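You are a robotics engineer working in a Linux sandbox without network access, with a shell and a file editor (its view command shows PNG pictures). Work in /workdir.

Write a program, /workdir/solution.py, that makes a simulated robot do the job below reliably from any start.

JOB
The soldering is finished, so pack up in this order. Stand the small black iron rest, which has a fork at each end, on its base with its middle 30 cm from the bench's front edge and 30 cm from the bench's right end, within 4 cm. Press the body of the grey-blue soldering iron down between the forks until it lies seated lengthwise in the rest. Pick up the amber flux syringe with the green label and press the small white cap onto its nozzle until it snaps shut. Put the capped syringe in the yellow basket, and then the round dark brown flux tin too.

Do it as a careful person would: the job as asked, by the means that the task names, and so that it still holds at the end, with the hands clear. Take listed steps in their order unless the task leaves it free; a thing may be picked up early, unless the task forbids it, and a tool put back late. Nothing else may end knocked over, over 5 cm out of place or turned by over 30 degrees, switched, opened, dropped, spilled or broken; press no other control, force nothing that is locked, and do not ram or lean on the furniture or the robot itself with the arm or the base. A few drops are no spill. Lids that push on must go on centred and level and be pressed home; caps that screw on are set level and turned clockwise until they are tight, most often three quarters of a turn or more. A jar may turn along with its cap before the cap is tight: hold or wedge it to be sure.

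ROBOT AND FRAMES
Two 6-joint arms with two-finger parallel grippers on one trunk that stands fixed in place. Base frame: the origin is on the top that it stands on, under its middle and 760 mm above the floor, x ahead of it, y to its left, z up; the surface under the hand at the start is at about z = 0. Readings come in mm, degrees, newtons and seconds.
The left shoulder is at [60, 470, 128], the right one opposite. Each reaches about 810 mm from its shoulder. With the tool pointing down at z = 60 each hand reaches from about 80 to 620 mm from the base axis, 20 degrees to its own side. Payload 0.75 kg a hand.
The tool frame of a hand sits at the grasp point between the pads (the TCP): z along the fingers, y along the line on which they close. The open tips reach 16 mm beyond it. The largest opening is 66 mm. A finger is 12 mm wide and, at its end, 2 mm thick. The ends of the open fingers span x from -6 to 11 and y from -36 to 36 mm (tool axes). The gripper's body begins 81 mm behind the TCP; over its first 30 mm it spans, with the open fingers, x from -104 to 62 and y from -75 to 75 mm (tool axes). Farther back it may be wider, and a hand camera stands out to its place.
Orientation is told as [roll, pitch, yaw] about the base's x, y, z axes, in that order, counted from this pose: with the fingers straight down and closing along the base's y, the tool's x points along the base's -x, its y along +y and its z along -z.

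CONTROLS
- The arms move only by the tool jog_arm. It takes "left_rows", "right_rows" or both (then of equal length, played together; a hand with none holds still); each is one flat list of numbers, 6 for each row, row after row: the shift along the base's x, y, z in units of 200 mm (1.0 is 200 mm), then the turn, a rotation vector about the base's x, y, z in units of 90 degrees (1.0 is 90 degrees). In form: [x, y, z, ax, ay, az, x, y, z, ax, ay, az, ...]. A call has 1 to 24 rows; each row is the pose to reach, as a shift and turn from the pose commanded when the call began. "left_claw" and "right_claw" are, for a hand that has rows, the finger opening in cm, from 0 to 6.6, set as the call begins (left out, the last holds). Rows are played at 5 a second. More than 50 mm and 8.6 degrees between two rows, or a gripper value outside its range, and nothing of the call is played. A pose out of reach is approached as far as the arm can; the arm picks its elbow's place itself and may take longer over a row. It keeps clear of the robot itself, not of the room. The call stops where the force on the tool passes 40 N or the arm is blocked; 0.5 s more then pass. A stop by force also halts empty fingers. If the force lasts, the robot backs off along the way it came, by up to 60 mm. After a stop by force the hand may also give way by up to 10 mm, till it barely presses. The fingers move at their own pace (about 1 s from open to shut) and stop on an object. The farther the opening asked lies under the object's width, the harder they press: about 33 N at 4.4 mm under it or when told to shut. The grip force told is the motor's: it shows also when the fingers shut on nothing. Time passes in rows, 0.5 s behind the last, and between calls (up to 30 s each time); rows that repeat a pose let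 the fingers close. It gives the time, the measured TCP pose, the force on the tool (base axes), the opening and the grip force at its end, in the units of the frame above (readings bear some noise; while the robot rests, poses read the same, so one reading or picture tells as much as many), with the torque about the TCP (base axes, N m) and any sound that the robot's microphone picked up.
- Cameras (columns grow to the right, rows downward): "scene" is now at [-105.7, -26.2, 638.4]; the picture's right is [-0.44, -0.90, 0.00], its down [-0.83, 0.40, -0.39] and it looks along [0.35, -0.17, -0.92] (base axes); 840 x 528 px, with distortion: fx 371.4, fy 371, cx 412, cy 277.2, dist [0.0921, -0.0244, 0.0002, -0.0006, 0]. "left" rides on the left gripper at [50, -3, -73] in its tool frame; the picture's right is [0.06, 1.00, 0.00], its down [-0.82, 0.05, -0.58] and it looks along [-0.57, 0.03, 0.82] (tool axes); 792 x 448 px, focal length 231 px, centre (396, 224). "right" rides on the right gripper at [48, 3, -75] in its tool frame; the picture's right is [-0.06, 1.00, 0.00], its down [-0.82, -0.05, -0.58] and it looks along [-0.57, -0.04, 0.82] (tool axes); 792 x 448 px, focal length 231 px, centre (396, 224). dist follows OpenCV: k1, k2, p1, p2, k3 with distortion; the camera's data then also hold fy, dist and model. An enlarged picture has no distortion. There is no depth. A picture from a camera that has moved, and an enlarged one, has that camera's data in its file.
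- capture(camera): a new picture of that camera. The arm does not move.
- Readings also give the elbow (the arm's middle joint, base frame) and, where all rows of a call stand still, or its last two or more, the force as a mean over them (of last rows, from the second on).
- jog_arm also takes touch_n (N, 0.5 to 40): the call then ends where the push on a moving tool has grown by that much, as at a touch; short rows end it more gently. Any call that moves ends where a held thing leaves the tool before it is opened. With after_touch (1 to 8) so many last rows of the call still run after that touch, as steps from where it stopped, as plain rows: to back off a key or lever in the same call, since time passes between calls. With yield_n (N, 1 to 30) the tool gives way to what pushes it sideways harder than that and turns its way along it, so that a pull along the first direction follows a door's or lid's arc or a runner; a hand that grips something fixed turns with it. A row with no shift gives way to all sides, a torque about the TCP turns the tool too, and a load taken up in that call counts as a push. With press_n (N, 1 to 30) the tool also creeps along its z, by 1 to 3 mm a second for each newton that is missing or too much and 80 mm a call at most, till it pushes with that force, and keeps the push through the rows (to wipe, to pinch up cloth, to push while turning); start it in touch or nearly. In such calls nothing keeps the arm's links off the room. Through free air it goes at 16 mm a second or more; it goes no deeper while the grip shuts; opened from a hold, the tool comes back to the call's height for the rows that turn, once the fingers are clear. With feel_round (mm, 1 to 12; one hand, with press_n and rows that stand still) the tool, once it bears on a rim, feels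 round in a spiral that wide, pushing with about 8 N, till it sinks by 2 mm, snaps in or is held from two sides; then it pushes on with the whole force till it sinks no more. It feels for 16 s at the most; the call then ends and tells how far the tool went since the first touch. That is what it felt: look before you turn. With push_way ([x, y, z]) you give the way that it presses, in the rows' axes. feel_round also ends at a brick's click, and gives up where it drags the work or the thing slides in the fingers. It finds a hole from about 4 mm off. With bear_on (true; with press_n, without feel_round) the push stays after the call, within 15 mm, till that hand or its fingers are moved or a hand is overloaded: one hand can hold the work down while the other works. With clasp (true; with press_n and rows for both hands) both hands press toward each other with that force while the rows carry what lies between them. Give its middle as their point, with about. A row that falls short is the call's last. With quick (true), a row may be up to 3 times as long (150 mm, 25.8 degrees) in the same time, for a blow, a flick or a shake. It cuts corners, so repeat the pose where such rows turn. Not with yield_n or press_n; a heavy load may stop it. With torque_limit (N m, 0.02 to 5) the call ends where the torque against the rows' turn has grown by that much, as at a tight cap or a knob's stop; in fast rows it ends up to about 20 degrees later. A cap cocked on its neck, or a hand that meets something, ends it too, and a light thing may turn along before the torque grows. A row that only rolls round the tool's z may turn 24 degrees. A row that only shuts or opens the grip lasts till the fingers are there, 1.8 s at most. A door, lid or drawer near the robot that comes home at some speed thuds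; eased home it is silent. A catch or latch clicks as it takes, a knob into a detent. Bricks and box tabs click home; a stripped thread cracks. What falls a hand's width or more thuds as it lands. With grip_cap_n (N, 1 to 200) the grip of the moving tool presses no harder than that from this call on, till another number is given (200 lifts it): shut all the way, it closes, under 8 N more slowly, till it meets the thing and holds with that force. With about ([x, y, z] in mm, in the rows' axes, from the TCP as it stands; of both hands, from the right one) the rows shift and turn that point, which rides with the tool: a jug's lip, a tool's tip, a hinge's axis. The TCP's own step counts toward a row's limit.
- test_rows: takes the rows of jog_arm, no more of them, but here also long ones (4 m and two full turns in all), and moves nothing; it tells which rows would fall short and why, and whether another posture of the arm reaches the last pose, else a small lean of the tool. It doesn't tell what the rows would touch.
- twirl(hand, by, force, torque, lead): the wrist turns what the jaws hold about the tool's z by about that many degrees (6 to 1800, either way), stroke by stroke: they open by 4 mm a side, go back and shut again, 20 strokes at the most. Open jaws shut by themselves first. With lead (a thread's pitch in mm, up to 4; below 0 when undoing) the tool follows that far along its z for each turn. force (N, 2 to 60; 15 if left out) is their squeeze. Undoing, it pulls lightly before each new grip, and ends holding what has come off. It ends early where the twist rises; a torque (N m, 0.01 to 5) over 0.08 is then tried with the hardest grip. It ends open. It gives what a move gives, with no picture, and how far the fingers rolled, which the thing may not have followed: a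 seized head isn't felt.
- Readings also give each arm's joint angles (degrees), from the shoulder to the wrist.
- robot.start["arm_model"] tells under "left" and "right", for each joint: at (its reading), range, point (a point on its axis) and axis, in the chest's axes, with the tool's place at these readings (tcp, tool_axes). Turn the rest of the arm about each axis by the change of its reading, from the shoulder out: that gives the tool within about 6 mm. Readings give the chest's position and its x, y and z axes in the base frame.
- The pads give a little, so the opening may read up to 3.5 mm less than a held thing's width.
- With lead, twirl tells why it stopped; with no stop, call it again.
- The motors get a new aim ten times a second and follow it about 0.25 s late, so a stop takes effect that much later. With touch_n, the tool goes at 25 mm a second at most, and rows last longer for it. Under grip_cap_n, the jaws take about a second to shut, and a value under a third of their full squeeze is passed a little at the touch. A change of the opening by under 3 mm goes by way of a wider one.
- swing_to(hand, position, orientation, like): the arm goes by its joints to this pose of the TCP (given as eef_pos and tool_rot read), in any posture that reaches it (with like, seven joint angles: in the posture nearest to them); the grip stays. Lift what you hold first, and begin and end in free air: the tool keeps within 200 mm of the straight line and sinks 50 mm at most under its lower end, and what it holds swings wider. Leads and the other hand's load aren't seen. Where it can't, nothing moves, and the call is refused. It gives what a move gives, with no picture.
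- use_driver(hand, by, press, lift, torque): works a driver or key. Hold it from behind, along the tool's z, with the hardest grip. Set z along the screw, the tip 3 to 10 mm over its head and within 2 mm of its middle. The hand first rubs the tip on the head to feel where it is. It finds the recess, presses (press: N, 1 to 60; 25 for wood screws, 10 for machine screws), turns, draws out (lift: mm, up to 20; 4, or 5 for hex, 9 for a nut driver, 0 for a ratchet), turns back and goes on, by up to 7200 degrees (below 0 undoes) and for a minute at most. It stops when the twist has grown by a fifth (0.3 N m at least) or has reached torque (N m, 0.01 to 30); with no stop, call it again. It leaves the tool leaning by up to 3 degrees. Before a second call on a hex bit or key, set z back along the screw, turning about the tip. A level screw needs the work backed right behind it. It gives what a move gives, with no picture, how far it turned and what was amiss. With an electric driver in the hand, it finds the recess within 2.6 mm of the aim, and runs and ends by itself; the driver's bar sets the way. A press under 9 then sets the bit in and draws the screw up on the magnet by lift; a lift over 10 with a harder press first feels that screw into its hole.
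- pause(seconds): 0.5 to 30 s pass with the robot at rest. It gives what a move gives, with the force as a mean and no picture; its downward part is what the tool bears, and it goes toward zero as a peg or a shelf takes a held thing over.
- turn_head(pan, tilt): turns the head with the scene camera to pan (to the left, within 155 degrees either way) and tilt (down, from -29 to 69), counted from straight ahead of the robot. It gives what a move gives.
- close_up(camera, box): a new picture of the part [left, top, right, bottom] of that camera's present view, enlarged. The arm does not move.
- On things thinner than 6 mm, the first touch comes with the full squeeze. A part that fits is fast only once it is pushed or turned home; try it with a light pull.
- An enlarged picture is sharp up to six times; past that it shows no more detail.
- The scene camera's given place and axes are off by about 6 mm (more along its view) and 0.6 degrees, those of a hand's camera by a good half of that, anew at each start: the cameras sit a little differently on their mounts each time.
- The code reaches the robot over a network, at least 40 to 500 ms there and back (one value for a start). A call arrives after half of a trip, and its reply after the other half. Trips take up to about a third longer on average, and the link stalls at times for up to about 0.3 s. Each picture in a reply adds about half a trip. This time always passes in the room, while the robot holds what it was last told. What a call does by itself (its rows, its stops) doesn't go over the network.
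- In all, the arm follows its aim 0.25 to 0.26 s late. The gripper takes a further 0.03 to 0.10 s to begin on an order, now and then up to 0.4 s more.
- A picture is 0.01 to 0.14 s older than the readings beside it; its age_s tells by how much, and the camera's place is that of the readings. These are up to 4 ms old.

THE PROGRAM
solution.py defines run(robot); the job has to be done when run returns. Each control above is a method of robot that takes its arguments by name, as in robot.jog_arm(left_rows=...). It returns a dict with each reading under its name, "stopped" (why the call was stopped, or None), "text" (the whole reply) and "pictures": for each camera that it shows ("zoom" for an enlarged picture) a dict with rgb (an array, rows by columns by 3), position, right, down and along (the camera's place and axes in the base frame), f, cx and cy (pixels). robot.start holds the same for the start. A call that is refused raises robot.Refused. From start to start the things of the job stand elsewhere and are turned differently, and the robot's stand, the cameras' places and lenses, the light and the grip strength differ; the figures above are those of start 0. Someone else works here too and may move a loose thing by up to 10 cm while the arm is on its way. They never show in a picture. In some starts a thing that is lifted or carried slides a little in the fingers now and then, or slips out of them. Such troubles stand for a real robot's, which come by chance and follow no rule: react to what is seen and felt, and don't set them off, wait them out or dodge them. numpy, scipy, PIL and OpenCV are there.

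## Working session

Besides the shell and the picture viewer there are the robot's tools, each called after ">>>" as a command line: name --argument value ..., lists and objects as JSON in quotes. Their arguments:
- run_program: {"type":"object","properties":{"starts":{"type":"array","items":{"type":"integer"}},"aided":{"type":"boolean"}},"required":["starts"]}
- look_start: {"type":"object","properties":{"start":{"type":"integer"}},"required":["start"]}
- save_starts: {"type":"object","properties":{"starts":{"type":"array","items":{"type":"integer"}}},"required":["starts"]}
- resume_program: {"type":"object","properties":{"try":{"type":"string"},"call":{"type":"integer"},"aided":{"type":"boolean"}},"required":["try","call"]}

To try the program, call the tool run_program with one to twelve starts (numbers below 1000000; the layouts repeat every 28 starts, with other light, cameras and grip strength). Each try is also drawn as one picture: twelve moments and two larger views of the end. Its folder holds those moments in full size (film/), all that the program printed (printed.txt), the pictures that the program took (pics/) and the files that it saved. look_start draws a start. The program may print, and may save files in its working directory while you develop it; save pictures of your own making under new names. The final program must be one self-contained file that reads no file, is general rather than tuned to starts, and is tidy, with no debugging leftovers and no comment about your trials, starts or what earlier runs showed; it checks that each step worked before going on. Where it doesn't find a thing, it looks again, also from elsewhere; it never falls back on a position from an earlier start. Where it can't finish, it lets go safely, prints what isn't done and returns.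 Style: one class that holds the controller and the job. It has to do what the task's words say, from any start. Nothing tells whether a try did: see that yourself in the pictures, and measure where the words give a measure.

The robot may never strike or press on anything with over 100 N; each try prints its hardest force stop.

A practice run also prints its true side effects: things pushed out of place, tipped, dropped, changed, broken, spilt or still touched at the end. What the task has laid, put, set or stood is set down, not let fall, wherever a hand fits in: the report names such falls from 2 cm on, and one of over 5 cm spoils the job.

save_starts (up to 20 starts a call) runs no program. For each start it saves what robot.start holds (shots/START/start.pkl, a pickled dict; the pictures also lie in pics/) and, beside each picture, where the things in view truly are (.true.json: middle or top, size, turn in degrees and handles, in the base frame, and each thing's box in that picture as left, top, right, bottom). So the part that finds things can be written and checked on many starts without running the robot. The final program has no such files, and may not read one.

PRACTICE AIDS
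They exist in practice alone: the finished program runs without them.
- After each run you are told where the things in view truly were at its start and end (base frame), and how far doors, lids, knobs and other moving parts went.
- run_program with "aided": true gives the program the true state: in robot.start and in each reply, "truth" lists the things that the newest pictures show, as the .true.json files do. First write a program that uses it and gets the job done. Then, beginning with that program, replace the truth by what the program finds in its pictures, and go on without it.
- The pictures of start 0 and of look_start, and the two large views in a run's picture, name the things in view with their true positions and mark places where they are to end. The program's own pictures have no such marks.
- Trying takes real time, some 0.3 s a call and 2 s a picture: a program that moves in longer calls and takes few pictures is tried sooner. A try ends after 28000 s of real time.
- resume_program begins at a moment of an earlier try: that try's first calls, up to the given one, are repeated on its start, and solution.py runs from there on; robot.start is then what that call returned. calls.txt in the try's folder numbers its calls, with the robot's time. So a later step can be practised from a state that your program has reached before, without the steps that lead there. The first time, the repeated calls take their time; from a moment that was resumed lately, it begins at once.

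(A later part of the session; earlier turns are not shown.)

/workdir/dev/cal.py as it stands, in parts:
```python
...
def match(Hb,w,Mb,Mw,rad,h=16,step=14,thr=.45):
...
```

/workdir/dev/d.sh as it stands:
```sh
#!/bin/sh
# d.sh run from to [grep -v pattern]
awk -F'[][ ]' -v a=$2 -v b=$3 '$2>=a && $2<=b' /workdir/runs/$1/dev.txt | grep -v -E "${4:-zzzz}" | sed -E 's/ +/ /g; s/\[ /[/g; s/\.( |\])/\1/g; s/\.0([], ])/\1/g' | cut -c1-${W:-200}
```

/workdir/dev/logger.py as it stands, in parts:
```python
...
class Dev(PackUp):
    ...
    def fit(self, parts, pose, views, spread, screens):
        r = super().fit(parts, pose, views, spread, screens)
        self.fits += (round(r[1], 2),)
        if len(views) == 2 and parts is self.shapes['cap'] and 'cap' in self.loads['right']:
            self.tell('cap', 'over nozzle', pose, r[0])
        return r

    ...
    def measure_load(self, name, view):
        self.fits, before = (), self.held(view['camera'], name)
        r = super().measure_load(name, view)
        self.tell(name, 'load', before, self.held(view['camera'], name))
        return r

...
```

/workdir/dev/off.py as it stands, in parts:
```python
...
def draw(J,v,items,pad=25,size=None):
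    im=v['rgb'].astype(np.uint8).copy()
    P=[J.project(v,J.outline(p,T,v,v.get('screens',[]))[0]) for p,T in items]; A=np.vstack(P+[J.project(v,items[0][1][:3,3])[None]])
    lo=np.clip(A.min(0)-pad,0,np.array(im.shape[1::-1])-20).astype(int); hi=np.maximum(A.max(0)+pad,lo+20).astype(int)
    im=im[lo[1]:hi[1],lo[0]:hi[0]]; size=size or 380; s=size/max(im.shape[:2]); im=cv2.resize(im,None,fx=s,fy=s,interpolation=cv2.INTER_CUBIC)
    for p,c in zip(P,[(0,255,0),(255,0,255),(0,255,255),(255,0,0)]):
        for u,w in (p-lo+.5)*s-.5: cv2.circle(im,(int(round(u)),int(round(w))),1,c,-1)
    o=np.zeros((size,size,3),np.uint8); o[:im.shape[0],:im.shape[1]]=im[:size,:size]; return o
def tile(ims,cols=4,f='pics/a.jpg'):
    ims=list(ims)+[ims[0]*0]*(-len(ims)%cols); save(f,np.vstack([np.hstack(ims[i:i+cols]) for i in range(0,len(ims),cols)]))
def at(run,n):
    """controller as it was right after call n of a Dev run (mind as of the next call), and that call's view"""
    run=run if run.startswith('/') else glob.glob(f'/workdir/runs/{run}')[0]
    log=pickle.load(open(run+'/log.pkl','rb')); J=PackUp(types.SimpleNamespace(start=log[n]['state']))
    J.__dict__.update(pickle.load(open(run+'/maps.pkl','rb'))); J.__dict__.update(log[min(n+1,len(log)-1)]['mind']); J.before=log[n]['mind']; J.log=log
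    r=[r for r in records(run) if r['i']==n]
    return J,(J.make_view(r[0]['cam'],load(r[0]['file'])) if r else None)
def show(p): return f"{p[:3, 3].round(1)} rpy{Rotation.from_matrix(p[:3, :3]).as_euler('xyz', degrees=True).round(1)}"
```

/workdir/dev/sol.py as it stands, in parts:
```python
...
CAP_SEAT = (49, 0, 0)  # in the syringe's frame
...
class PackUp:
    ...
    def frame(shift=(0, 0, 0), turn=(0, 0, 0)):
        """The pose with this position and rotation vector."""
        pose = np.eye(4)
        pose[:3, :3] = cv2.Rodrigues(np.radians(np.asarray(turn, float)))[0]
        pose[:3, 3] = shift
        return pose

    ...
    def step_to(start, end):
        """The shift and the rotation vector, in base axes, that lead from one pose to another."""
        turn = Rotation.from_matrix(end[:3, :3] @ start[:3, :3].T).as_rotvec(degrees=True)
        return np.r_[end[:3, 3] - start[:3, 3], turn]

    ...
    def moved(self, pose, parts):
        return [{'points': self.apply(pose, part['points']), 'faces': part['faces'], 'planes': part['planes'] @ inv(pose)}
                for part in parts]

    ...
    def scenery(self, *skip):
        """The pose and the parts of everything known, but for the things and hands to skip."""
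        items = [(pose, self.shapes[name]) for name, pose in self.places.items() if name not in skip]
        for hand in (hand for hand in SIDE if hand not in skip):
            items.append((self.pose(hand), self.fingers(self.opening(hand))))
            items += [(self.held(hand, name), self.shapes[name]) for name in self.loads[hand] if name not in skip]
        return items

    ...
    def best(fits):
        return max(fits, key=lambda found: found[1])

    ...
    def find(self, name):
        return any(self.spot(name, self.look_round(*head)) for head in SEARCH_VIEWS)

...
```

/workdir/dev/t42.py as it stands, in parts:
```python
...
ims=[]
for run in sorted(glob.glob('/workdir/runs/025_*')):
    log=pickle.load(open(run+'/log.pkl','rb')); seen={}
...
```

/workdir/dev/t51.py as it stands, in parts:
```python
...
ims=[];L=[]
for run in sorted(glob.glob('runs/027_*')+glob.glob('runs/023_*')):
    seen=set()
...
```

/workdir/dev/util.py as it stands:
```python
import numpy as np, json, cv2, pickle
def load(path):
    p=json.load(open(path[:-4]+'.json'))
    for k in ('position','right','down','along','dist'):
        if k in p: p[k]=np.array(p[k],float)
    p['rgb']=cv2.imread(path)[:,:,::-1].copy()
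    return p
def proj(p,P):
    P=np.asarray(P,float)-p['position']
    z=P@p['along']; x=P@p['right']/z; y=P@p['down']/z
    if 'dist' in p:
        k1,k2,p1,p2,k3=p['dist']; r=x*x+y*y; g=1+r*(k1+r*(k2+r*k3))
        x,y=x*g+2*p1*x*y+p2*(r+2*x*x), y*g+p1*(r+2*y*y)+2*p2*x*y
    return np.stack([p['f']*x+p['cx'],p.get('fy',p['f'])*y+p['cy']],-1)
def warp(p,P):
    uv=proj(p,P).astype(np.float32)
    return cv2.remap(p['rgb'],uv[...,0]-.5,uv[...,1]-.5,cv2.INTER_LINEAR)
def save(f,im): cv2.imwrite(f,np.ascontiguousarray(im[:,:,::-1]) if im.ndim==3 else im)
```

View /workdir/pics/a.jpg

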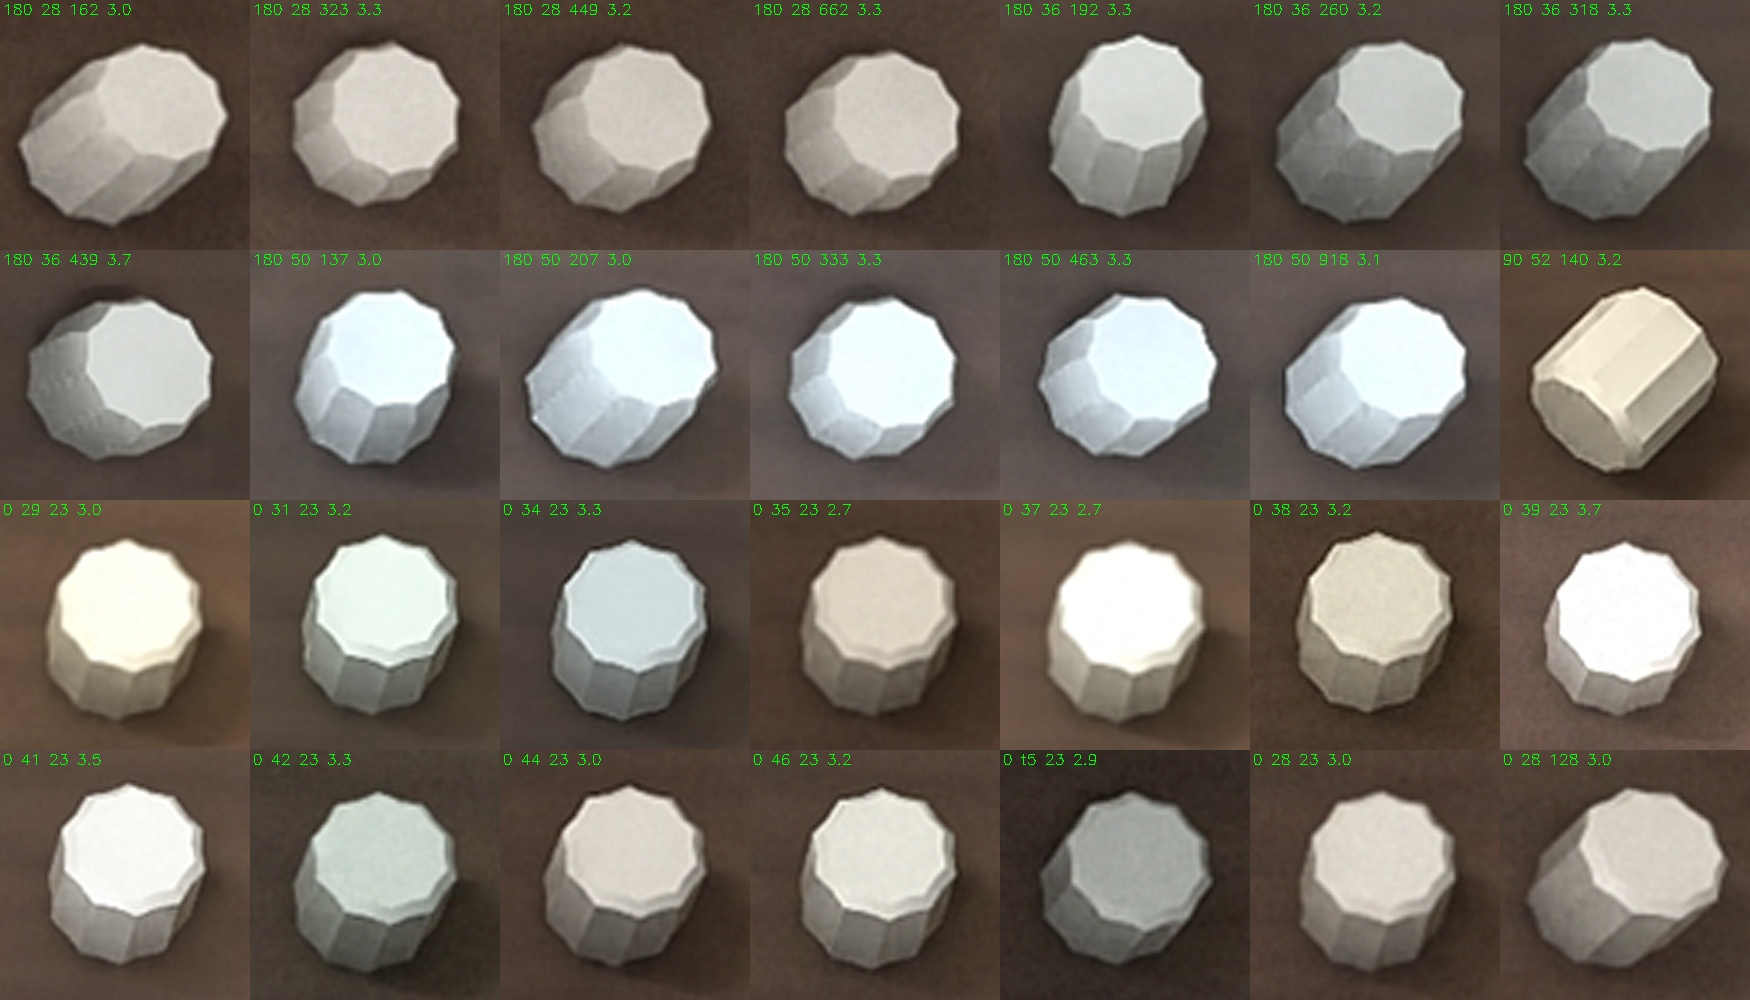

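```bash
cd /workdir && grep -n -E "DROP|TROUBLE" runs/027_start47/dev.txt | cut -c1-170 | head -12; W=170 dev/d.sh 027_start47 36 75 'register|over nozzle' | head -50
```

```text
19:[39 t58] TROUBLE the rest is not where it was
71:[102 t176] TROUBLE the right arm was stopped in row 7 (right hand): the force on the tool passed its limit at 40 N (the readings are from after the stop); the commande
193:[191 t376] DROP syringe 22 [  90.6 -142.3   61.7] rpy[-95.5 -89.4 -54.5]
197:[193 t379] TROUBLE the load of the left hand has slipped
199:[194 t381] DROP cap 22 [ 216.3 -371.8   27.6] rpy[ 0.1 -0.1 75.2]
203:[196 t384] TROUBLE the load of the right hand has slipped
241:[231 t464] TROUBLE the syringe cannot be found
270:[261 t527] TROUBLE the syringe cannot be found
299:[291 t591] TROUBLE the syringe cannot be found
328:[321 t656] TROUBLE the syringe cannot be found
357:[351 t721] TROUBLE the syringe cannot be found
386:[381 t785] TROUBLE the syringe cannot be found
[37 t52] claw right 28 -> 27.9 0 at [94.7 -242.4 146.7]
[38 t58] travel right [315.7 -92.3 51.5] rpy[180 0 157.3] q [55 24 87 0 69 78] left [0.2 -0.1 -0.3 0.9 0.9 -0.3]
[39 t58] TROUBLE the rest is not where it was
[39 t58] fit place rest q (43, 0.13, 0.46, 0.46) at [303 -124 0] moved [0 0 0 0 0 0] err [50.5 47.3 0 ] tilt 0
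[40 t71] slide right [1.3 -0.7 -0.2] left [0.6 -1 -0.8 -0.4 -0.2 0.3] F [9.9, 16.4, -1.5] 
[41 t73] slide left [1.9 -3.3 0.5] left [-1.7 0.4 -1.7 0.2 0.3 -0.1] F [-7.3, 4.3, -5.2] 
[42 t77] travel right [230 -360 178.2] rpy[-180 0 -147] q [33 -29 124 0 85 -0] left [-0.2 1.8 0.3 0.3 -0.7 0.1]
[44 t77] fit spot True basket q (4, 0.56, 0.56, 0.56) at [267 121 0] err [-7.7 0.7 0 ] tilt 0
[46 t77] fit confirm True iron q (0.71,) at [110 -271 8] moved [-0.1 -0 0 0 0 0 ] err [0.3 2.6 -0.5] tilt 0
[48 t77] fit confirm False rest q (0.19,)
[50 t77] fit spot True rest q (9, 0.78, 0.8, 0.8) at [253 -170 0] err [0.9 1.1 0 ] tilt 0
[52 t77] fit confirm False syringe q (0.54,)
[54 t77] fit spot True syringe q (4, 0.78, 0.78, 0.7) at [121 -165 9] err [0.1 1.1 0 ] tilt 90
[56 t77] fit confirm True tin q (0.84,) at [3 -104 5] moved [-0 -0 0 0 0 0] err [0.6 0.9 0 ] tilt 0
[58 t77] fit confirm True cap q (0.75,) at [221 -99 6] moved [0.1 0.1 0 0 0 0 ] err [1 1.1 0 ] tilt 0
[59 t90] claw right 28 -> 27.9 0.1 at [228.9 -363 177.3]
[60 t94] travel right [265.9 -138.5 51.5] rpy[180 0 157.5] q [58 13 105 -0 62 80] left [-0.1 0.3 -0.2 0.7 1.1 -0.4]
[61 t94] fit place rest q (0.78,) at [252 -169 0] moved [-0.4 0.4 0.2 -0.1 0.1 -0 ] err [0.4 1.5 0.2] tilt 0
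[62 t97] slide right [-0.3 0.4 -23.1] left [0.1 -0.7 -0.5 0.1 0.2 0.2] F [1.4, 2.3, 7.2] 
[63 t97] fit place rest q (0.79,) at [252 -170 0] moved [0.1 -0.3 -0.2 -0 -0 -0.1] err [0.5 1.2 0.1] tilt 0
[64 t100] slide right [0 -0.4 -22.6] left [-0 -0 0 -0.1 -0.2 0.2] F [1.1, 3.2, 6.9] 
[65 t102] claw right 0 -> 7.4 33.1 at [266 -138.3 6 ]
[66 t104] slide right [0 0 22] left [0.4 1.3 3.6 0.5 -0.2 -0 ] F [-0.5, -0.7, -12.4] 
[67 t104] fit load rest q (0.65,) at [254 -171 19] moved [1.7 -0.3 -0 -1.1 -2.9 0 ] err [1 1.1 -0.1] tilt 0
[69 t108] travel right [248.1 -188.3 28.1] rpy[179.9 -3.4 157.3] q [54 7 118 4 55 74] left [-0.8 -0.5 -0.2 0 0.2 0.2]
[70 t108] fit load rest q (0.73,) at [235 -219 22] moved [-1 0.5 -0.4 0.9 2.5 -0.2] err [0.8 0.9 -0.3] tilt 3
[71 t111] slide right [0.3 -0.9 -13.7] left [-0.1 1.2 -2.1 -0.5 -0 0 ] F [1.8, 1.3, 5.5] 
[72 t114] slide right [-0.1 1.2 -11.1] left [0.8 0.7 -0.7 -0.1 0 -0.3] F [-5.8, -7.5, 7.1] 
[75 t119] claw right 28 -> 28.5 0 at [247.8 -189.2 6.1]
```

```bash
cd /workdir && grep -E "DROP|TROUBLE" runs/027_start28/dev.txt | cut -c1-120 | head -16; grep -E "DROP|TROUBLE" runs/027_start36/dev.txt | cut -c1-140 | head -16;  W=190 dev/d.sh 027_start28 225 300 'register' | head -50
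```

```text
[108 t190] DROP syringe 93 [ 103.8 -168.7  102.6] rpy[  3.6   0.7 100.2]
[110 t193] TROUBLE the load of the left hand has slipped
[116 t209] DROP cap 23 [ 215.9 -366.2   29. ] rpy[  0.   -0.  118.5]
[118 t213] TROUBLE the load of the right hand has slipped
[148 t271] DROP cap 22 [ 216.3 -364.5   28.1] rpy[-1.5 -0.9 -2.4]
[150 t274] TROUBLE the load of the right hand has slipped
[280 t568] TROUBLE the cap has not snapped on
[407 t861] TROUBLE the cap has not snapped on
[491 t1036] TROUBLE the right camera does not see the nozzle
[621 t1338] TROUBLE the cap has not snapped on
[745 t1613] TROUBLE the cap has not snapped on
[870 t1900] TROUBLE the cap has not snapped on
[960 t2096] TROUBLE the right hand is held up
[48 t76] TROUBLE the right arm was stopped in row 10 (right hand): the held thing left the tool; the commanded pose is now the measured one
[146 t266] DROP cap 19 [ 220.2 -150.9   24.8] rpy[  0.2   0.5 179.9]
[148 t269] TROUBLE the load of the right hand has slipped
[182 t320] DROP cap 37 [ 223.3 -151.7   44.5] rpy[ 7.  12.8  2.5]
[184 t324] TROUBLE the load of the right hand has slipped
[233 t424] TROUBLE the load of the left hand has slipped
[234 t424] TROUBLE the right arm was stopped in row 1 (left hand): the held thing left the tool; the commanded pose is now the measured one
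[291 t548] TROUBLE the left arm was stopped in row 7 (left hand): the held thing left the tool; the commanded pose is now the measured one
[405 t831] TROUBLE the cap has not snapped on
[420 t870] DROP syringe 47 [  39.3 -196.7   90.9] rpy[153.8 -88.   69.7]
[422 t873] TROUBLE the load of the left hand has slipped
[486 t1004] TROUBLE the left arm was stopped in row 8 (left hand): the held thing left the tool; the commanded pose is now the measured one
[601 t1294] TROUBLE the cap has not snapped on
[225 t418] fit load syringe q (0.64,) at [89 -146 62] moved [0 -0.2 -1.9 -1.9 2.7 0.6] err [-1.9 -0.3 1.1] tilt 1
[226 t421] slide left [-0.4 0.6 -11.5] left [-1.8 0.6 -1.8 0.4 0.1 -0 ] F [1.4, 0.4, 1.5] 
[227 t424] slide left [-1.8 0.6 -10.8] left [0.4 0.5 -2.8 0.3 -0.3 -0.3] F [1.3, -0.7, 5.6] 
[233 t438] travel right [88.8 -145.9 121.9] rpy[-180 0 -151.2] q [84 -3 111 0 72 56] left [-1.7 -0.4 -0.3 -0.2 -0.1 -0.4]
[235 t441] slide right [-1.9 0.4 -21.7] left [0.5 1.2 0.1 -0.3 0.1 0.3] F [0.1, 1.7, 6.7] 
[239 t441] fit over nozzle cap q (0.48, 0.72, 0.9) at [86 -148 104] moved [-2.2 -1.8 0.6 0 0 0 ] err [-1.9 -0.4 -0.5] tilt 179
[240 t446] slide right [2.8 2.6 -6.1] left [2 -1.4 -1.6 0.3 0.1 0.3] F [-1.9, -11.5, 0.2] 
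[241 t447] slide right [2 -1.4 -1.6] left [0 -4.2 -1 -0.9 0 -0.1] F [0.4, 14, -0.5] 
[242 t449] slide right [0 -4.2 -1 ] left [-2.7 1.4 -0.3 0.1 0.3 -0.3] F [2.1, 13, -1.5] 
[243 t451] slide right [-2.7 1.4 -0.3] left [-0.5 -0.7 -0.6 -0.3 -0.3 0.4] F [-0.6, -9.7, -0.8] 
[244 t453] slide right [-0.9 -0.8 -4.8] left [-0.4 -0.1 -0.2 -0.1 0.1 -0.2] F [1.8, 1.1, 5.6] 
[245 t471] jog_arm TEXT ["right hand out of reach, approached as far as the arm can: row 6 (row 6: the arm would meet the robot's body; short by 0 mm and 0 degrees)", 'the right tool went si
[246 t473] slide right [1.1 1.6 13.1] left [4.4 1.8 5.8 1.1 -0.6 0.4] F [-1.5, -11.8, -1.3] 
[247 t475] slide right [4.4 1.8 5.8] left [-1.1 -0.4 3.6 0.7 0.2 0.1] F [-1.6, -1.9, -6.9] 
[248 t477] slide right [-1.1 -0.4 3.6] left [-0.2 -0.6 1.7 0.1 0.1 -0 ] F [2, 13.5, 0.6] 
[252 t477] fit over nozzle cap q (0.72, 0.8, 0.84) at [92 -144 105] moved [1.2 0.4 5.2 0 0 0 ] err [0.3 0 2 ] tilt 179
[253 t481] slide right [-2.2 -1.4 -7.1] left [0.8 -0.6 -0.3 -0.3 -0.4 -0.1] F [0.9, 1.8, 5.7] 
[254 t483] slide right [0.4 -0.6 -4.6] left [0.6 -0.2 -1.7 -0.3 0.1 -0 ] F [0.4, 1.4, 7.6] 
[255 t500] jog_arm TEXT ["right hand out of reach, approached as far as the arm can: row 6 (row 6: the arm would meet the robot's body; short by 0 mm and 0 degrees)", 'the right tool went si
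[256 t502] slide right [-1.5 1.1 8.8] left [0.2 1.7 2.6 0.5 0.3 -0.6] F [-0.6, -9.9, -4.4] 
[257 t504] slide right [0.2 1.7 2.6] left [1.3 0.5 -0.7 0.5 -0.3 0.1] F [-1.5, -5.8, -5.4] 
[261 t504] fit over nozzle cap q (0.77, 0.77, 0.8) at [89 -145 103] moved [0.4 0.6 0.5 0 0 0 ] err [0.5 -0.1 2.1] tilt 179
[262 t508] slide right [0.5 -0.2 -5.4] left [0.3 1 1 0 0.2 0.2] F [1.2, 5.2, 4.1] 
[263 t510] slide right [0.3 1 1 ] left [0.3 -0 1.8 0.4 0.1 0.2] F [-1.9, -12.3, -0.7] 
[264 t512] slide right [0.3 -0 1.8] left [0.4 0.2 1.7 0.5 0.1 -0.3] F [0.3, 9.3, 1.5] 
[265 t514] slide right [0.4 0.2 1.7] left [0.8 -0.3 1.6 0.2 -0.5 -0.3] F [0.7, 9.3, -0.6] 
[266 t516] slide right [0.4 -0.8 -2 ] left [-0.7 -1.7 -1.9 -0.3 -0 0.2] F [1.8, 12.9, 2.7] 
[267 t534] jog_arm TEXT ["right hand out of reach, approached as far as the arm can: row 6 (row 6: the arm would meet the robot's body; short by 0 mm and 0 degrees)", 'the right tool went si
[268 t535] slide right [2.2 -2.8 8.2] left [4.2 -3 8 1 -0.6 -0.3] F [-2, -9.8, 1.3] 
[269 t537] slide right [4.2 -3 8 ] left [-0.3 1.6 3.4 0.7 -0 -0.2] F [-0.7, 13.9, -2.3] 
[270 t539] slide right [-0.3 1.6 3.4] left [0.1 -0.8 -0 0.1 -0 -0.1] F [0, 2.5, -7.1] 
[274 t539] fit over nozzle cap q (0.71, 0.78, 0.79) at [91 -144 102] moved [-0.1 0.2 0.2 0 0 0 ] err [0.3 0.2 2.2] tilt 179
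[275 t543] slide right [-1.1 -1.7 -4.7] left [-0.8 -0.1 -1.1 -0.2 0.3 -0 ] F [2.5, 14.5, -0.3] 
[276 t545] slide right [-0.8 -0.1 -1.1] left [-0.1 1.1 1.3 -0 -0.2 0.5] F [-0.8, -5.5, 1.7] 
[277 t547] slide right [-0.1 1.1 1.3] left [-0.9 0 -1.3 0 0.1 -0.1] F [-0.7, -12.4, -2.3] 
[278 t549] slide right [-0.9 0 -1.3] left [1.7 -0.3 -0.4 -0.1 -0.1 -0 ] F [-1, -0.5, 5] 
[279 t551] slide right [1.1 -0.5 -3.9] left [-0.8 -0.4 -1.2 -0.2 0.3 -0.1] F [-0.9, 0.6, 8.8] 
[280 t568] jog_arm TEXT ["right hand out of reach, approached as far as the arm can: row 6 (row 6: the arm would meet the robot's body; short by 0 mm and 0 degrees)", 'the right tool went si
[280 t568] TROUBLE the cap has not snapped on
[281 t571] slide right [-9.1 -1 36.4] left [-4.8 5.2 7.1 1.1 0.5 0.2] F [1.2, 1.5, -9.5] 
[282 t573] slide left [1.1 2.3 17.6] left [1.8 0.5 0.8 -0.1 0.1 -0.1] F [8.9, -25.7, -4.1] 
[284 t582] travel right [15.3 -170.2 22.7] rpy[179.9 -0.2 163.1] q [98 1 127 0 51 115] left [-0.3 2.1 -1 -0.4 0.4 0.3]
[285 t582] fit load cap q (0.89,) at [14 -172 31] moved [-0.6 0.3 -2 -0 0 0 ] err [-0.9 0.8 0.6] tilt 179
[286 t585] slide right [0.9 2.1 -13.6] left [0.4 -0.1 0.5 0.2 -0.2 0.2] F [-1.1, -0.8, 5.7] 
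[287 t587] slide right [0.4 -0.1 -8.5] left [0.4 0.1 0.8 0.3 -0.1 -0.2] F [0, 2.3, 5.8] 
[290 t593] claw right 33 -> 33.2 0.2 at [15.9 -169.8 0.1]
[291 t595] slide right [0 0 45] left [0.6 -1.8 0.3 -0 -0 -0.2] F [-1.1, 0.2, -10.1] 
[292 t595] fit place cap q (0.89,) at [15 -170 5] moved [0.2 -0.1 0.8 0 -0 -0 ] err [0 0.9 -0.7] tilt 180
[296 t608] travel right [230 -360 178.2] rpy[-180 0 -147] q [33 -29 124 0 85 -0] left [0.8 -2.2 -0.2 -0.6 -0.3 0.3]
[300 t623] travel left [104.3 -173.8 26.2] rpy[177.4 34.7 115.7] q [92 45 63 -26 45 42] left [1.2 -1 0.1 0 0.2 0.2]
```

```bash
cd /workdir && W=190 dev/d.sh 027_start47 76 125 'register|over nozzle' | head -42; echo; W=220 dev/d.sh 027_start36 225 258 'register|over nozzle' | head -30
```

```text
[76 t122] slide right [0 0 45] left [0.8 0.4 2 0.4 -0.4 -0.2] F [-0.2, 0.8, -10] 
[77 t122] fit place rest q (0.76,) at [235 -221 0] moved [0 0.1 0.4 -0.1 0.1 0.2] err [0.4 1.4 0.1] tilt 0
[78 t124] claw right 33 -> 33.5 0 at [247.7 -188.9 50.3]
[79 t130] travel right [110.3 -279.6 48 ] rpy[180 -15 -90.1] q [79 -9 135 -3 69 -10] left [0.4 0.1 -1.8 0.6 -0.7 0.4]
[80 t130] fit place iron q (0.88,) at [110 -271 7] moved [-0.2 -0.1 -1.7 -0 -0 0 ] err [0.2 2.4 -2.2] tilt 0
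[81 t133] slide right [0.4 -0.4 -26.5] left [-0.6 -0.8 -0.3 -0.1 -0.2 -0.1] F [0.1, 2.1, 7.7] 
[82 t133] fit place iron q (0.83,) at [110 -271 7] moved [-0 -0.2 0.1 0 0 0 ] err [0.2 2.2 -2.1] tilt 0
[83 t136] slide right [-0.7 -0.7 -22.2] left [0.6 1.1 -1 -0.2 -0.1 -0.2] F [1.4, 2.6, 7.1] 
[84 t138] slide right [0.6 1.1 -1 ] left [-0.1 0.1 0.8 -0.1 0.2 -0.1] F [-2.6, -10.3, 3.9] 
[85 t139] claw right 0 -> 19.2 32.8 at [110.7 -279.1 0.4]
[86 t142] slide right [0 0 22] left [0.4 -0.2 1.4 0.2 -0.2 0.1] F [-0.8, -0.3, -12.2] 
[87 t142] fit load iron q (0.84,) at [111 -270 28] moved [0.7 0.5 0.7 0.4 -0.5 -0.1] err [0.4 1.9 -1.1] tilt 0
[92 t157] travel right [231 -232 49.5] rpy[179.6 -15.2 68.2] q [51 -13 139 6 40 159] left [-1.2 -0.4 -0.2 -0.3 0.1 0.7]
[93 t157] fit load iron q (0.65,) at [227 -239 59] moved [-2.1 0.6 1.3 -3.7 1.6 1.2] err [-2.6 2 9.6] tilt 24
[93 t157] fit place rest q (0.56,) at [235 -220 -0] moved [0 0.5 -0.1 -0 0.1 -0.9] err [0.4 1.9 -0 ] tilt 0
[94 t160] slide right [1 -0.4 -13.5] left [1.1 0.2 -0.2 0.1 -0.2 -0.2] F [0.9, 3.2, 9.4] 
[95 t162] slide right [1.1 0.2 -0.2] left [0.7 0.1 -0.1 0.2 0.1 -0.4] F [2.2, 1.8, 6.8] 
[96 t162] fit load iron q (0.61,) at [226 -241 48] moved [-0.8 -1.3 3.5 4.3 -1.3 0.2] err [-4.2 -0.1 15.1] tilt 20
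[96 t162] fit place rest q (0.6,) at [237 -219 -3] moved [1.8 0.7 -3.2 0 0.2 1.3] err [1.3 1.6 -3.2] tilt 0
[97 t165] slide right [3.7 1 -12.4] left [-1 -0.4 -2.3 -0.4 0.4 0.1] F [-7.6, -8.9, 2.5] 
[98 t167] slide right [-1 -0.4 -2.3] left [-0.6 -1.1 -1.1 -0.3 -0 0.2] F [-6.9, -9.6, 3] 
[99 t169] slide right [-0.6 -1.1 -1.1] left [-0.5 -0.9 -0.2 -0.1 -0 -0 ] F [-0.7, 0.1, 7.1] 
[100 t171] slide right [-0.5 -0.9 -0.2] left [-0.1 -0.3 0.1 0.2 0.1 0 ] F [8.2, 9.8, 0.3] 
[101 t173] slide right [-0.1 -0.3 -13.9] left [-2 -3.4 -7.8 -1.1 0.8 -0 ] F [-3.7, -5.8, 32.6] 
[102 t176] jog_arm TEXT ['stops so far: 1, the hardest at 40 N', 'stopped in row 7 (right hand): the force on the tool passed its limit at 40 N (the readings are from after the stop); the co
[102 t176] TROUBLE the right arm was stopped in row 7 (right hand): the force on the tool passed its limit at 40 N (the readings are from after the stop); the commanded pose is now the measu
[103 t178] jog_arm TEXT ['stops so far: 1, the hardest at 40 N'] None
[103 t178] slide right [-7.3 -5.1 31.5] left [0.2 0.2 3.4 0.3 -0.2 -0.2] F [-0.5, 0.8, -12] 
[104 t183] jog_arm TEXT ['stops so far: 1, the hardest at 40 N'] None
[105 t187] jog_arm TEXT ['stops so far: 1, the hardest at 40 N'] None
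[106 t189] jog_arm TEXT ['stops so far: 1, the hardest at 40 N'] None
[106 t189] travel right [158.4 -286.7 21.5] rpy[179.1 -14.9 143.7] q [45 -14 147 19 50 69] left [0.8 0.3 -0.5 -0.1 -0.1 0 ]
[107 t189] fit load iron q (0.76,) at [163 -291 29] moved [-0.3 4 -5.3 -2.3 -3.2 -1.3] err [0.2 1.8 -3.3] tilt 1
[108 t192] jog_arm TEXT ['stops so far: 1, the hardest at 40 N'] None
[108 t192] slide right [1.5 -4 -8.6] left [-1.1 -0.1 -0.3 -0.1 0.3 0.2] F [-0.5, 0.6, 5] 
[109 t194] jog_arm TEXT ['stops so far: 1, the hardest at 40 N'] None
[109 t194] slide right [-1.1 -0.1 -9.3] left [0.2 0.7 0.8 0.1 -0.1 -0.3] F [-1.3, -0.7, 4] 
[110 t196] jog_arm TEXT ['stops so far: 1, the hardest at 40 N'] None
[111 t198] jog_arm TEXT ['stops so far: 1, the hardest at 40 N'] None
[112 t200] jog_arm TEXT ['stops so far: 1, the hardest at 40 N'] None
[112 t200] claw right 33 -> 33.2 0.1 at [158 -290.6 3.3]
[113 t202] jog_arm TEXT ['stops so far: 1, the hardest at 40 N'] None

[227 t413] travel left [117.3 -195.5 49.5] rpy[180 30 98.9] q [86 49 49 -3 52 6] left [0.1 -1 -0.4 -0.1 0.2 0.2]
[228 t413] fit place syringe q (0.78,) at [121 -217 9] moved [-0 0 0 0 0 -0] err [-0.3 -1.2 0 ] tilt 90
[229 t416] slide left [-1.8 0.4 -22.6] left [0.4 -0.1 -0 0.1 -0.2 -0.2] F [1.8, -6.2, 5.3] 
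[230 t416] fit place syringe q (0.78,) at [121 -217 9] moved [-0 0.2 -0 -0 0 -0 ] err [-0.3 -1 0 ] tilt 90
[231 t419] slide left [0.6 0.3 -22.1] left [0.5 -0.8 -0.5 0 -0.2 -0 ] F [-0.7, -5.2, 5] 
[232 t421] claw left 0 -> 15.8 28 at [118.2 -195.1 3.5]
[233 t424] TROUBLE the load of the left hand has slipped
[234 t424] jog_arm TEXT ['stopped in row 1 (left hand): the held thing left the tool; the commanded pose is now the measured one'] stopped in row 1 (left hand): the held thing left the tool; the commanded pose is now the
[234 t424] TROUBLE the right arm was stopped in row 1 (left hand): the held thing left the tool; the commanded pose is now the measured one
[235 t426] claw left 25 -> 25 0 at [116.9 -195 25 ]
[236 t428] slide left [0.4 -0.4 24.5] left [-1 3.6 -11.1 0.8 0.3 -0.1] F [-0.6, 1.5, -7.9] 
[238 t437] travel left [230 360 178.2] rpy[180 0 147] q [33 -29 124 -0 85 -0] left [0.9 0.4 -1.6 -0 -0.3 0.3]
[239 t439] travel right [240.8 -318.6 28.8] rpy[179.9 -0.3 105.1] q [39 -11 140 0 51 114] left [0.6 0.6 0.9 0.3 -0.4 0.2]
[240 t439] fit load cap q (0.8,) at [239 -320 29] moved [-0 0.4 -0.5 -0 0 0 ] err [0.9 -1.5 -0.5] tilt 179
[241 t442] slide right [1.1 -0.5 -12.5] left [-1 -0 0.3 0.2 0.1 -0 ] F [-0.2, 2.1, 6.9] 
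[242 t445] slide right [-1 -0 -8.7] left [-0.5 0.3 0.4 0.1 0.1 -0 ] F [2, 0, 7.5] 
[245 t450] claw right 33 -> 33.4 0.1 at [239.7 -320 4.8]
[246 t453] slide right [0 0 45] left [-0 0.3 0 -0.2 -0 -0.2] F [-0.4, 2.2, -10.2] 
[247 t453] fit place cap q (0.86,) at [239 -322 5] moved [-0.7 -0.8 0.7 -0 0 -0 ] err [-0.2 -2.3 -0.9] tilt 180
[248 t459] travel right [230 -360 178.2] rpy[-180 0 -147] q [33 -29 124 0 85 -0] left [-0.7 -2.1 -1.3 -0.3 -1.7 0.4]
[250 t459] fit spot True basket q (4, 0.67, 0.67, 0.67) at [273 68 0] err [-1.6 -1.9 0 ] tilt 0
[252 t459] fit spot True syringe q (4, 0.84, 0.84, 0.71) at [120 -218 9] err [-0.6 -0.5 0 ] tilt 90
[254 t459] fit confirm True iron q (0.79,) at [217 -280 25] moved [0 0 -0 0 -0 -0] err [1.1 -2.7 -2.1] tilt 0
[256 t459] fit confirm True rest q (0.82,) at [237 -273 1] moved [0 0 -0 0 -0 -0] err [-0.4 -1.8 1.3] tilt 0
[258 t459] fit confirm True tin q (0.84,) at [130 -66 5] moved [0 -0 0 0 0 0] err [0.3 -1.7 0 ] tilt 0
```

```bash
cd /workdir && cat > dev/t52.py <<'E'
from off import *
ims=[]
for n in (87,93,96):
    J,v=at('027_start47',n); J.loads=J.before['loads']; name='iron'; hand='right'
    print([t for t in J.log[n]['truth'] if 'cordless' in t['name']])
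    pose, parts, screens = J.pose(hand), J.moved(J.loads[hand][name], J.shapes[name]), J.scenery(name)
    spread = np.array((3, 1.5, 2, 2, 4, 2)); t=time.time()
    F=[(J.fit(parts,pose @ J.frame((x, 0, z), (0, turn, 0)),[v],spread,screens),x,z,turn) for x, z, turn in product((0, -7, 7), (0, 4), (0, -12, 12,-24,24))]
    print(n,time.time()-t,F[0][0][1])
    for (p,q),*g in sorted(F,key=lambda f:-f[0][1])[:4]: print('  ',g,round(q,2),J.step_to(np.eye(4),inv(pose)@p),show(p@J.loads[hand][name]))
    b=max(F,key=lambda f:f[0][1])[0][0]; v['screens']=screens
    ims.append(draw(J,v,[(parts,F[0][0][0]),(parts,b)],size=560))
tile(ims,3)
E
python dev/t52.py
```

```text
[{'name': 'cordless soldering iron', 'centre': [110.0, -302.0, 29.0], 'size': [175.0, 20.0, 17.0], 'yaw': -90.0, 'tilt': 0, 'foot_top_z': [21.0, 38.0]}]
87 1.5678715705871582 0.8275554180145264
   [7, 0, -12] 0.85 [-0.26 -0.66 -0.61  0.06 -0.94  0.11] [ 110.5 -270.5   28.1] rpy[ -0.1   0.8 -90.2]
   [0, 0, -12] 0.85 [-0.25 -0.68 -0.46  0.02 -0.94  0.1 ] [ 110.5 -270.6   27.9] rpy[ -0.1   0.8 -90.2]
   [7, 4, -12] 0.85 [-0.18 -0.71 -0.26  0.27 -1.26  0.21] [ 110.5 -270.7   27.8] rpy[  0.1   1.2 -90.3]
   [-7, 4, 0] 0.84 [-0.38 -0.73 -0.62  0.25 -0.57  0.19] [ 110.5 -270.4   28. ] rpy[  0.1   0.5 -90.3]
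[{'name': 'cordless soldering iron', 'centre': [240.0, -213.0, 47.0], 'size': [175.0, 20.0, 17.0], 'yaw': 68.0, 'tilt': 24, 'foot_top_z': [4.0, 90.0]}]
93 1.675645112991333 0.6439959406852722
   [7, 0, -12] 0.81 [ -2.47   0.33   1.03   0.89 -23.33  -0.07] [ 229.6 -238.1   58.6] rpy[ 0.6 23.1 67.5]
   [-7, 0, -24] 0.8 [ -3.53   0.26   1.15   0.78 -22.1    0.03] [ 229.1 -239.2   58. ] rpy[ 0.5 21.9 67.4]
   [0, 0, -12] 0.8 [ -3.76   0.2    0.98   1.22 -21.48   0.27] [ 228.9 -239.5   58.1] rpy[ 1.  21.2 67.4]
   [0, 4, -12] 0.8 [ -3.69   0.14   0.9    1.36 -21.77   0.35] [ 228.9 -239.4   58.2] rpy[ 1.2 21.5 67.4]
[{'name': 'cordless soldering iron', 'centre': [241.0, -213.0, 35.0], 'size': [175.0, 20.0, 17.0], 'yaw': 66.0, 'tilt': 20, 'foot_top_z': [-3.0, 73.0]}]
96 1.659825086593628 0.6142918467521667
   [7, 0, -12] 0.81 [ -3.12   2.53   2.02   0.69 -18.2    1.41] [ 228.9 -239.7   44.1] rpy[ 1.2 18.4 66.4]
   [0, 4, -12] 0.81 [ -2.03   2.4    3.36   0.96 -19.4    1.55] [ 229.5 -238.1   43.4] rpy[ 1.5 19.6 66.4]
   [-7, 0, -12] 0.81 [ -3.49   2.45   1.75   0.7  -17.21   1.45] [ 228.6 -240.2   44.1] rpy[ 1.2 17.4 66.4]
   [-7, 4, -12] 0.81 [ -3.52   2.41   1.88   0.82 -17.32   1.56] [ 228.6 -240.2   44. ] rpy[ 1.3 17.6 66.3]
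```

View /workdir/pics/a.jpg

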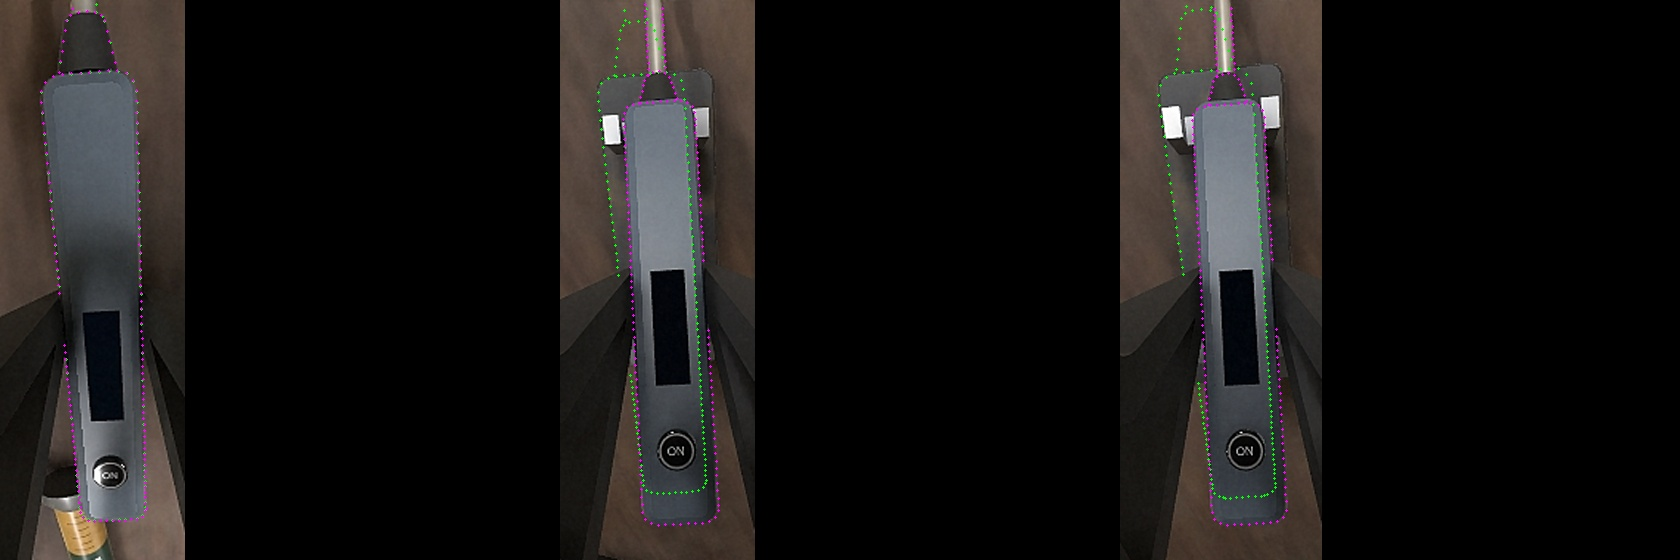

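```bash
cd /workdir && cat > dev/t53.py <<'E'
from off import *
import re
for run in sorted(glob.glob('runs/023_*')+glob.glob('runs/025_*')+glob.glob('runs/027_start[345][0357]')):
    for l in list(l for l in open(run+'/dev.txt') if 'fit load' in l)[:16]:
        m=re.match(r'\[(\d+) t\d+\]\s+fit load (\w+) ',l); n=int(m[1]); name=m[2]
        J,v=at(run.split('/')[1],n); J.loads=J.before['loads']; hand=v['camera']
        if J.capped: J.shapes['syringe'] += J.moved(J.frame(CAP_SEAT, (0, 90, 0)), J.shapes['cap'])
        pose, parts, screens = J.pose(hand), J.moved(J.loads[hand][name], J.shapes[name]), J.scenery(name)
        spread = np.array((2, 1.5, 1, 0, 0, 0) if name == 'cap' else (3, 1.5, 2, 2, 4, 2))
        F=[J.fit(parts,pose @ J.frame((x, 0, z), (0, turn, 0)),[v],spread,screens) for x, z, turn in product((0, -7, 7), (0, 4), (0, -15, 15))]
        b=J.best(F[1:])
        print(run[5:],n,name,f'{F[0][1]:.2f} {b[1]:.2f} {b[1]-F[0][1]:.2f}',J.step_to(np.eye(4),inv(F[0][0])@b[0]).round(),l[l.find('err'):].strip() if 'err' in l else '',flush=True)
E
OMP_NUM_THREADS=1 nohup python dev/t53.py > dev/t53.txt 2>&1 &
```

```text
(no output)
```

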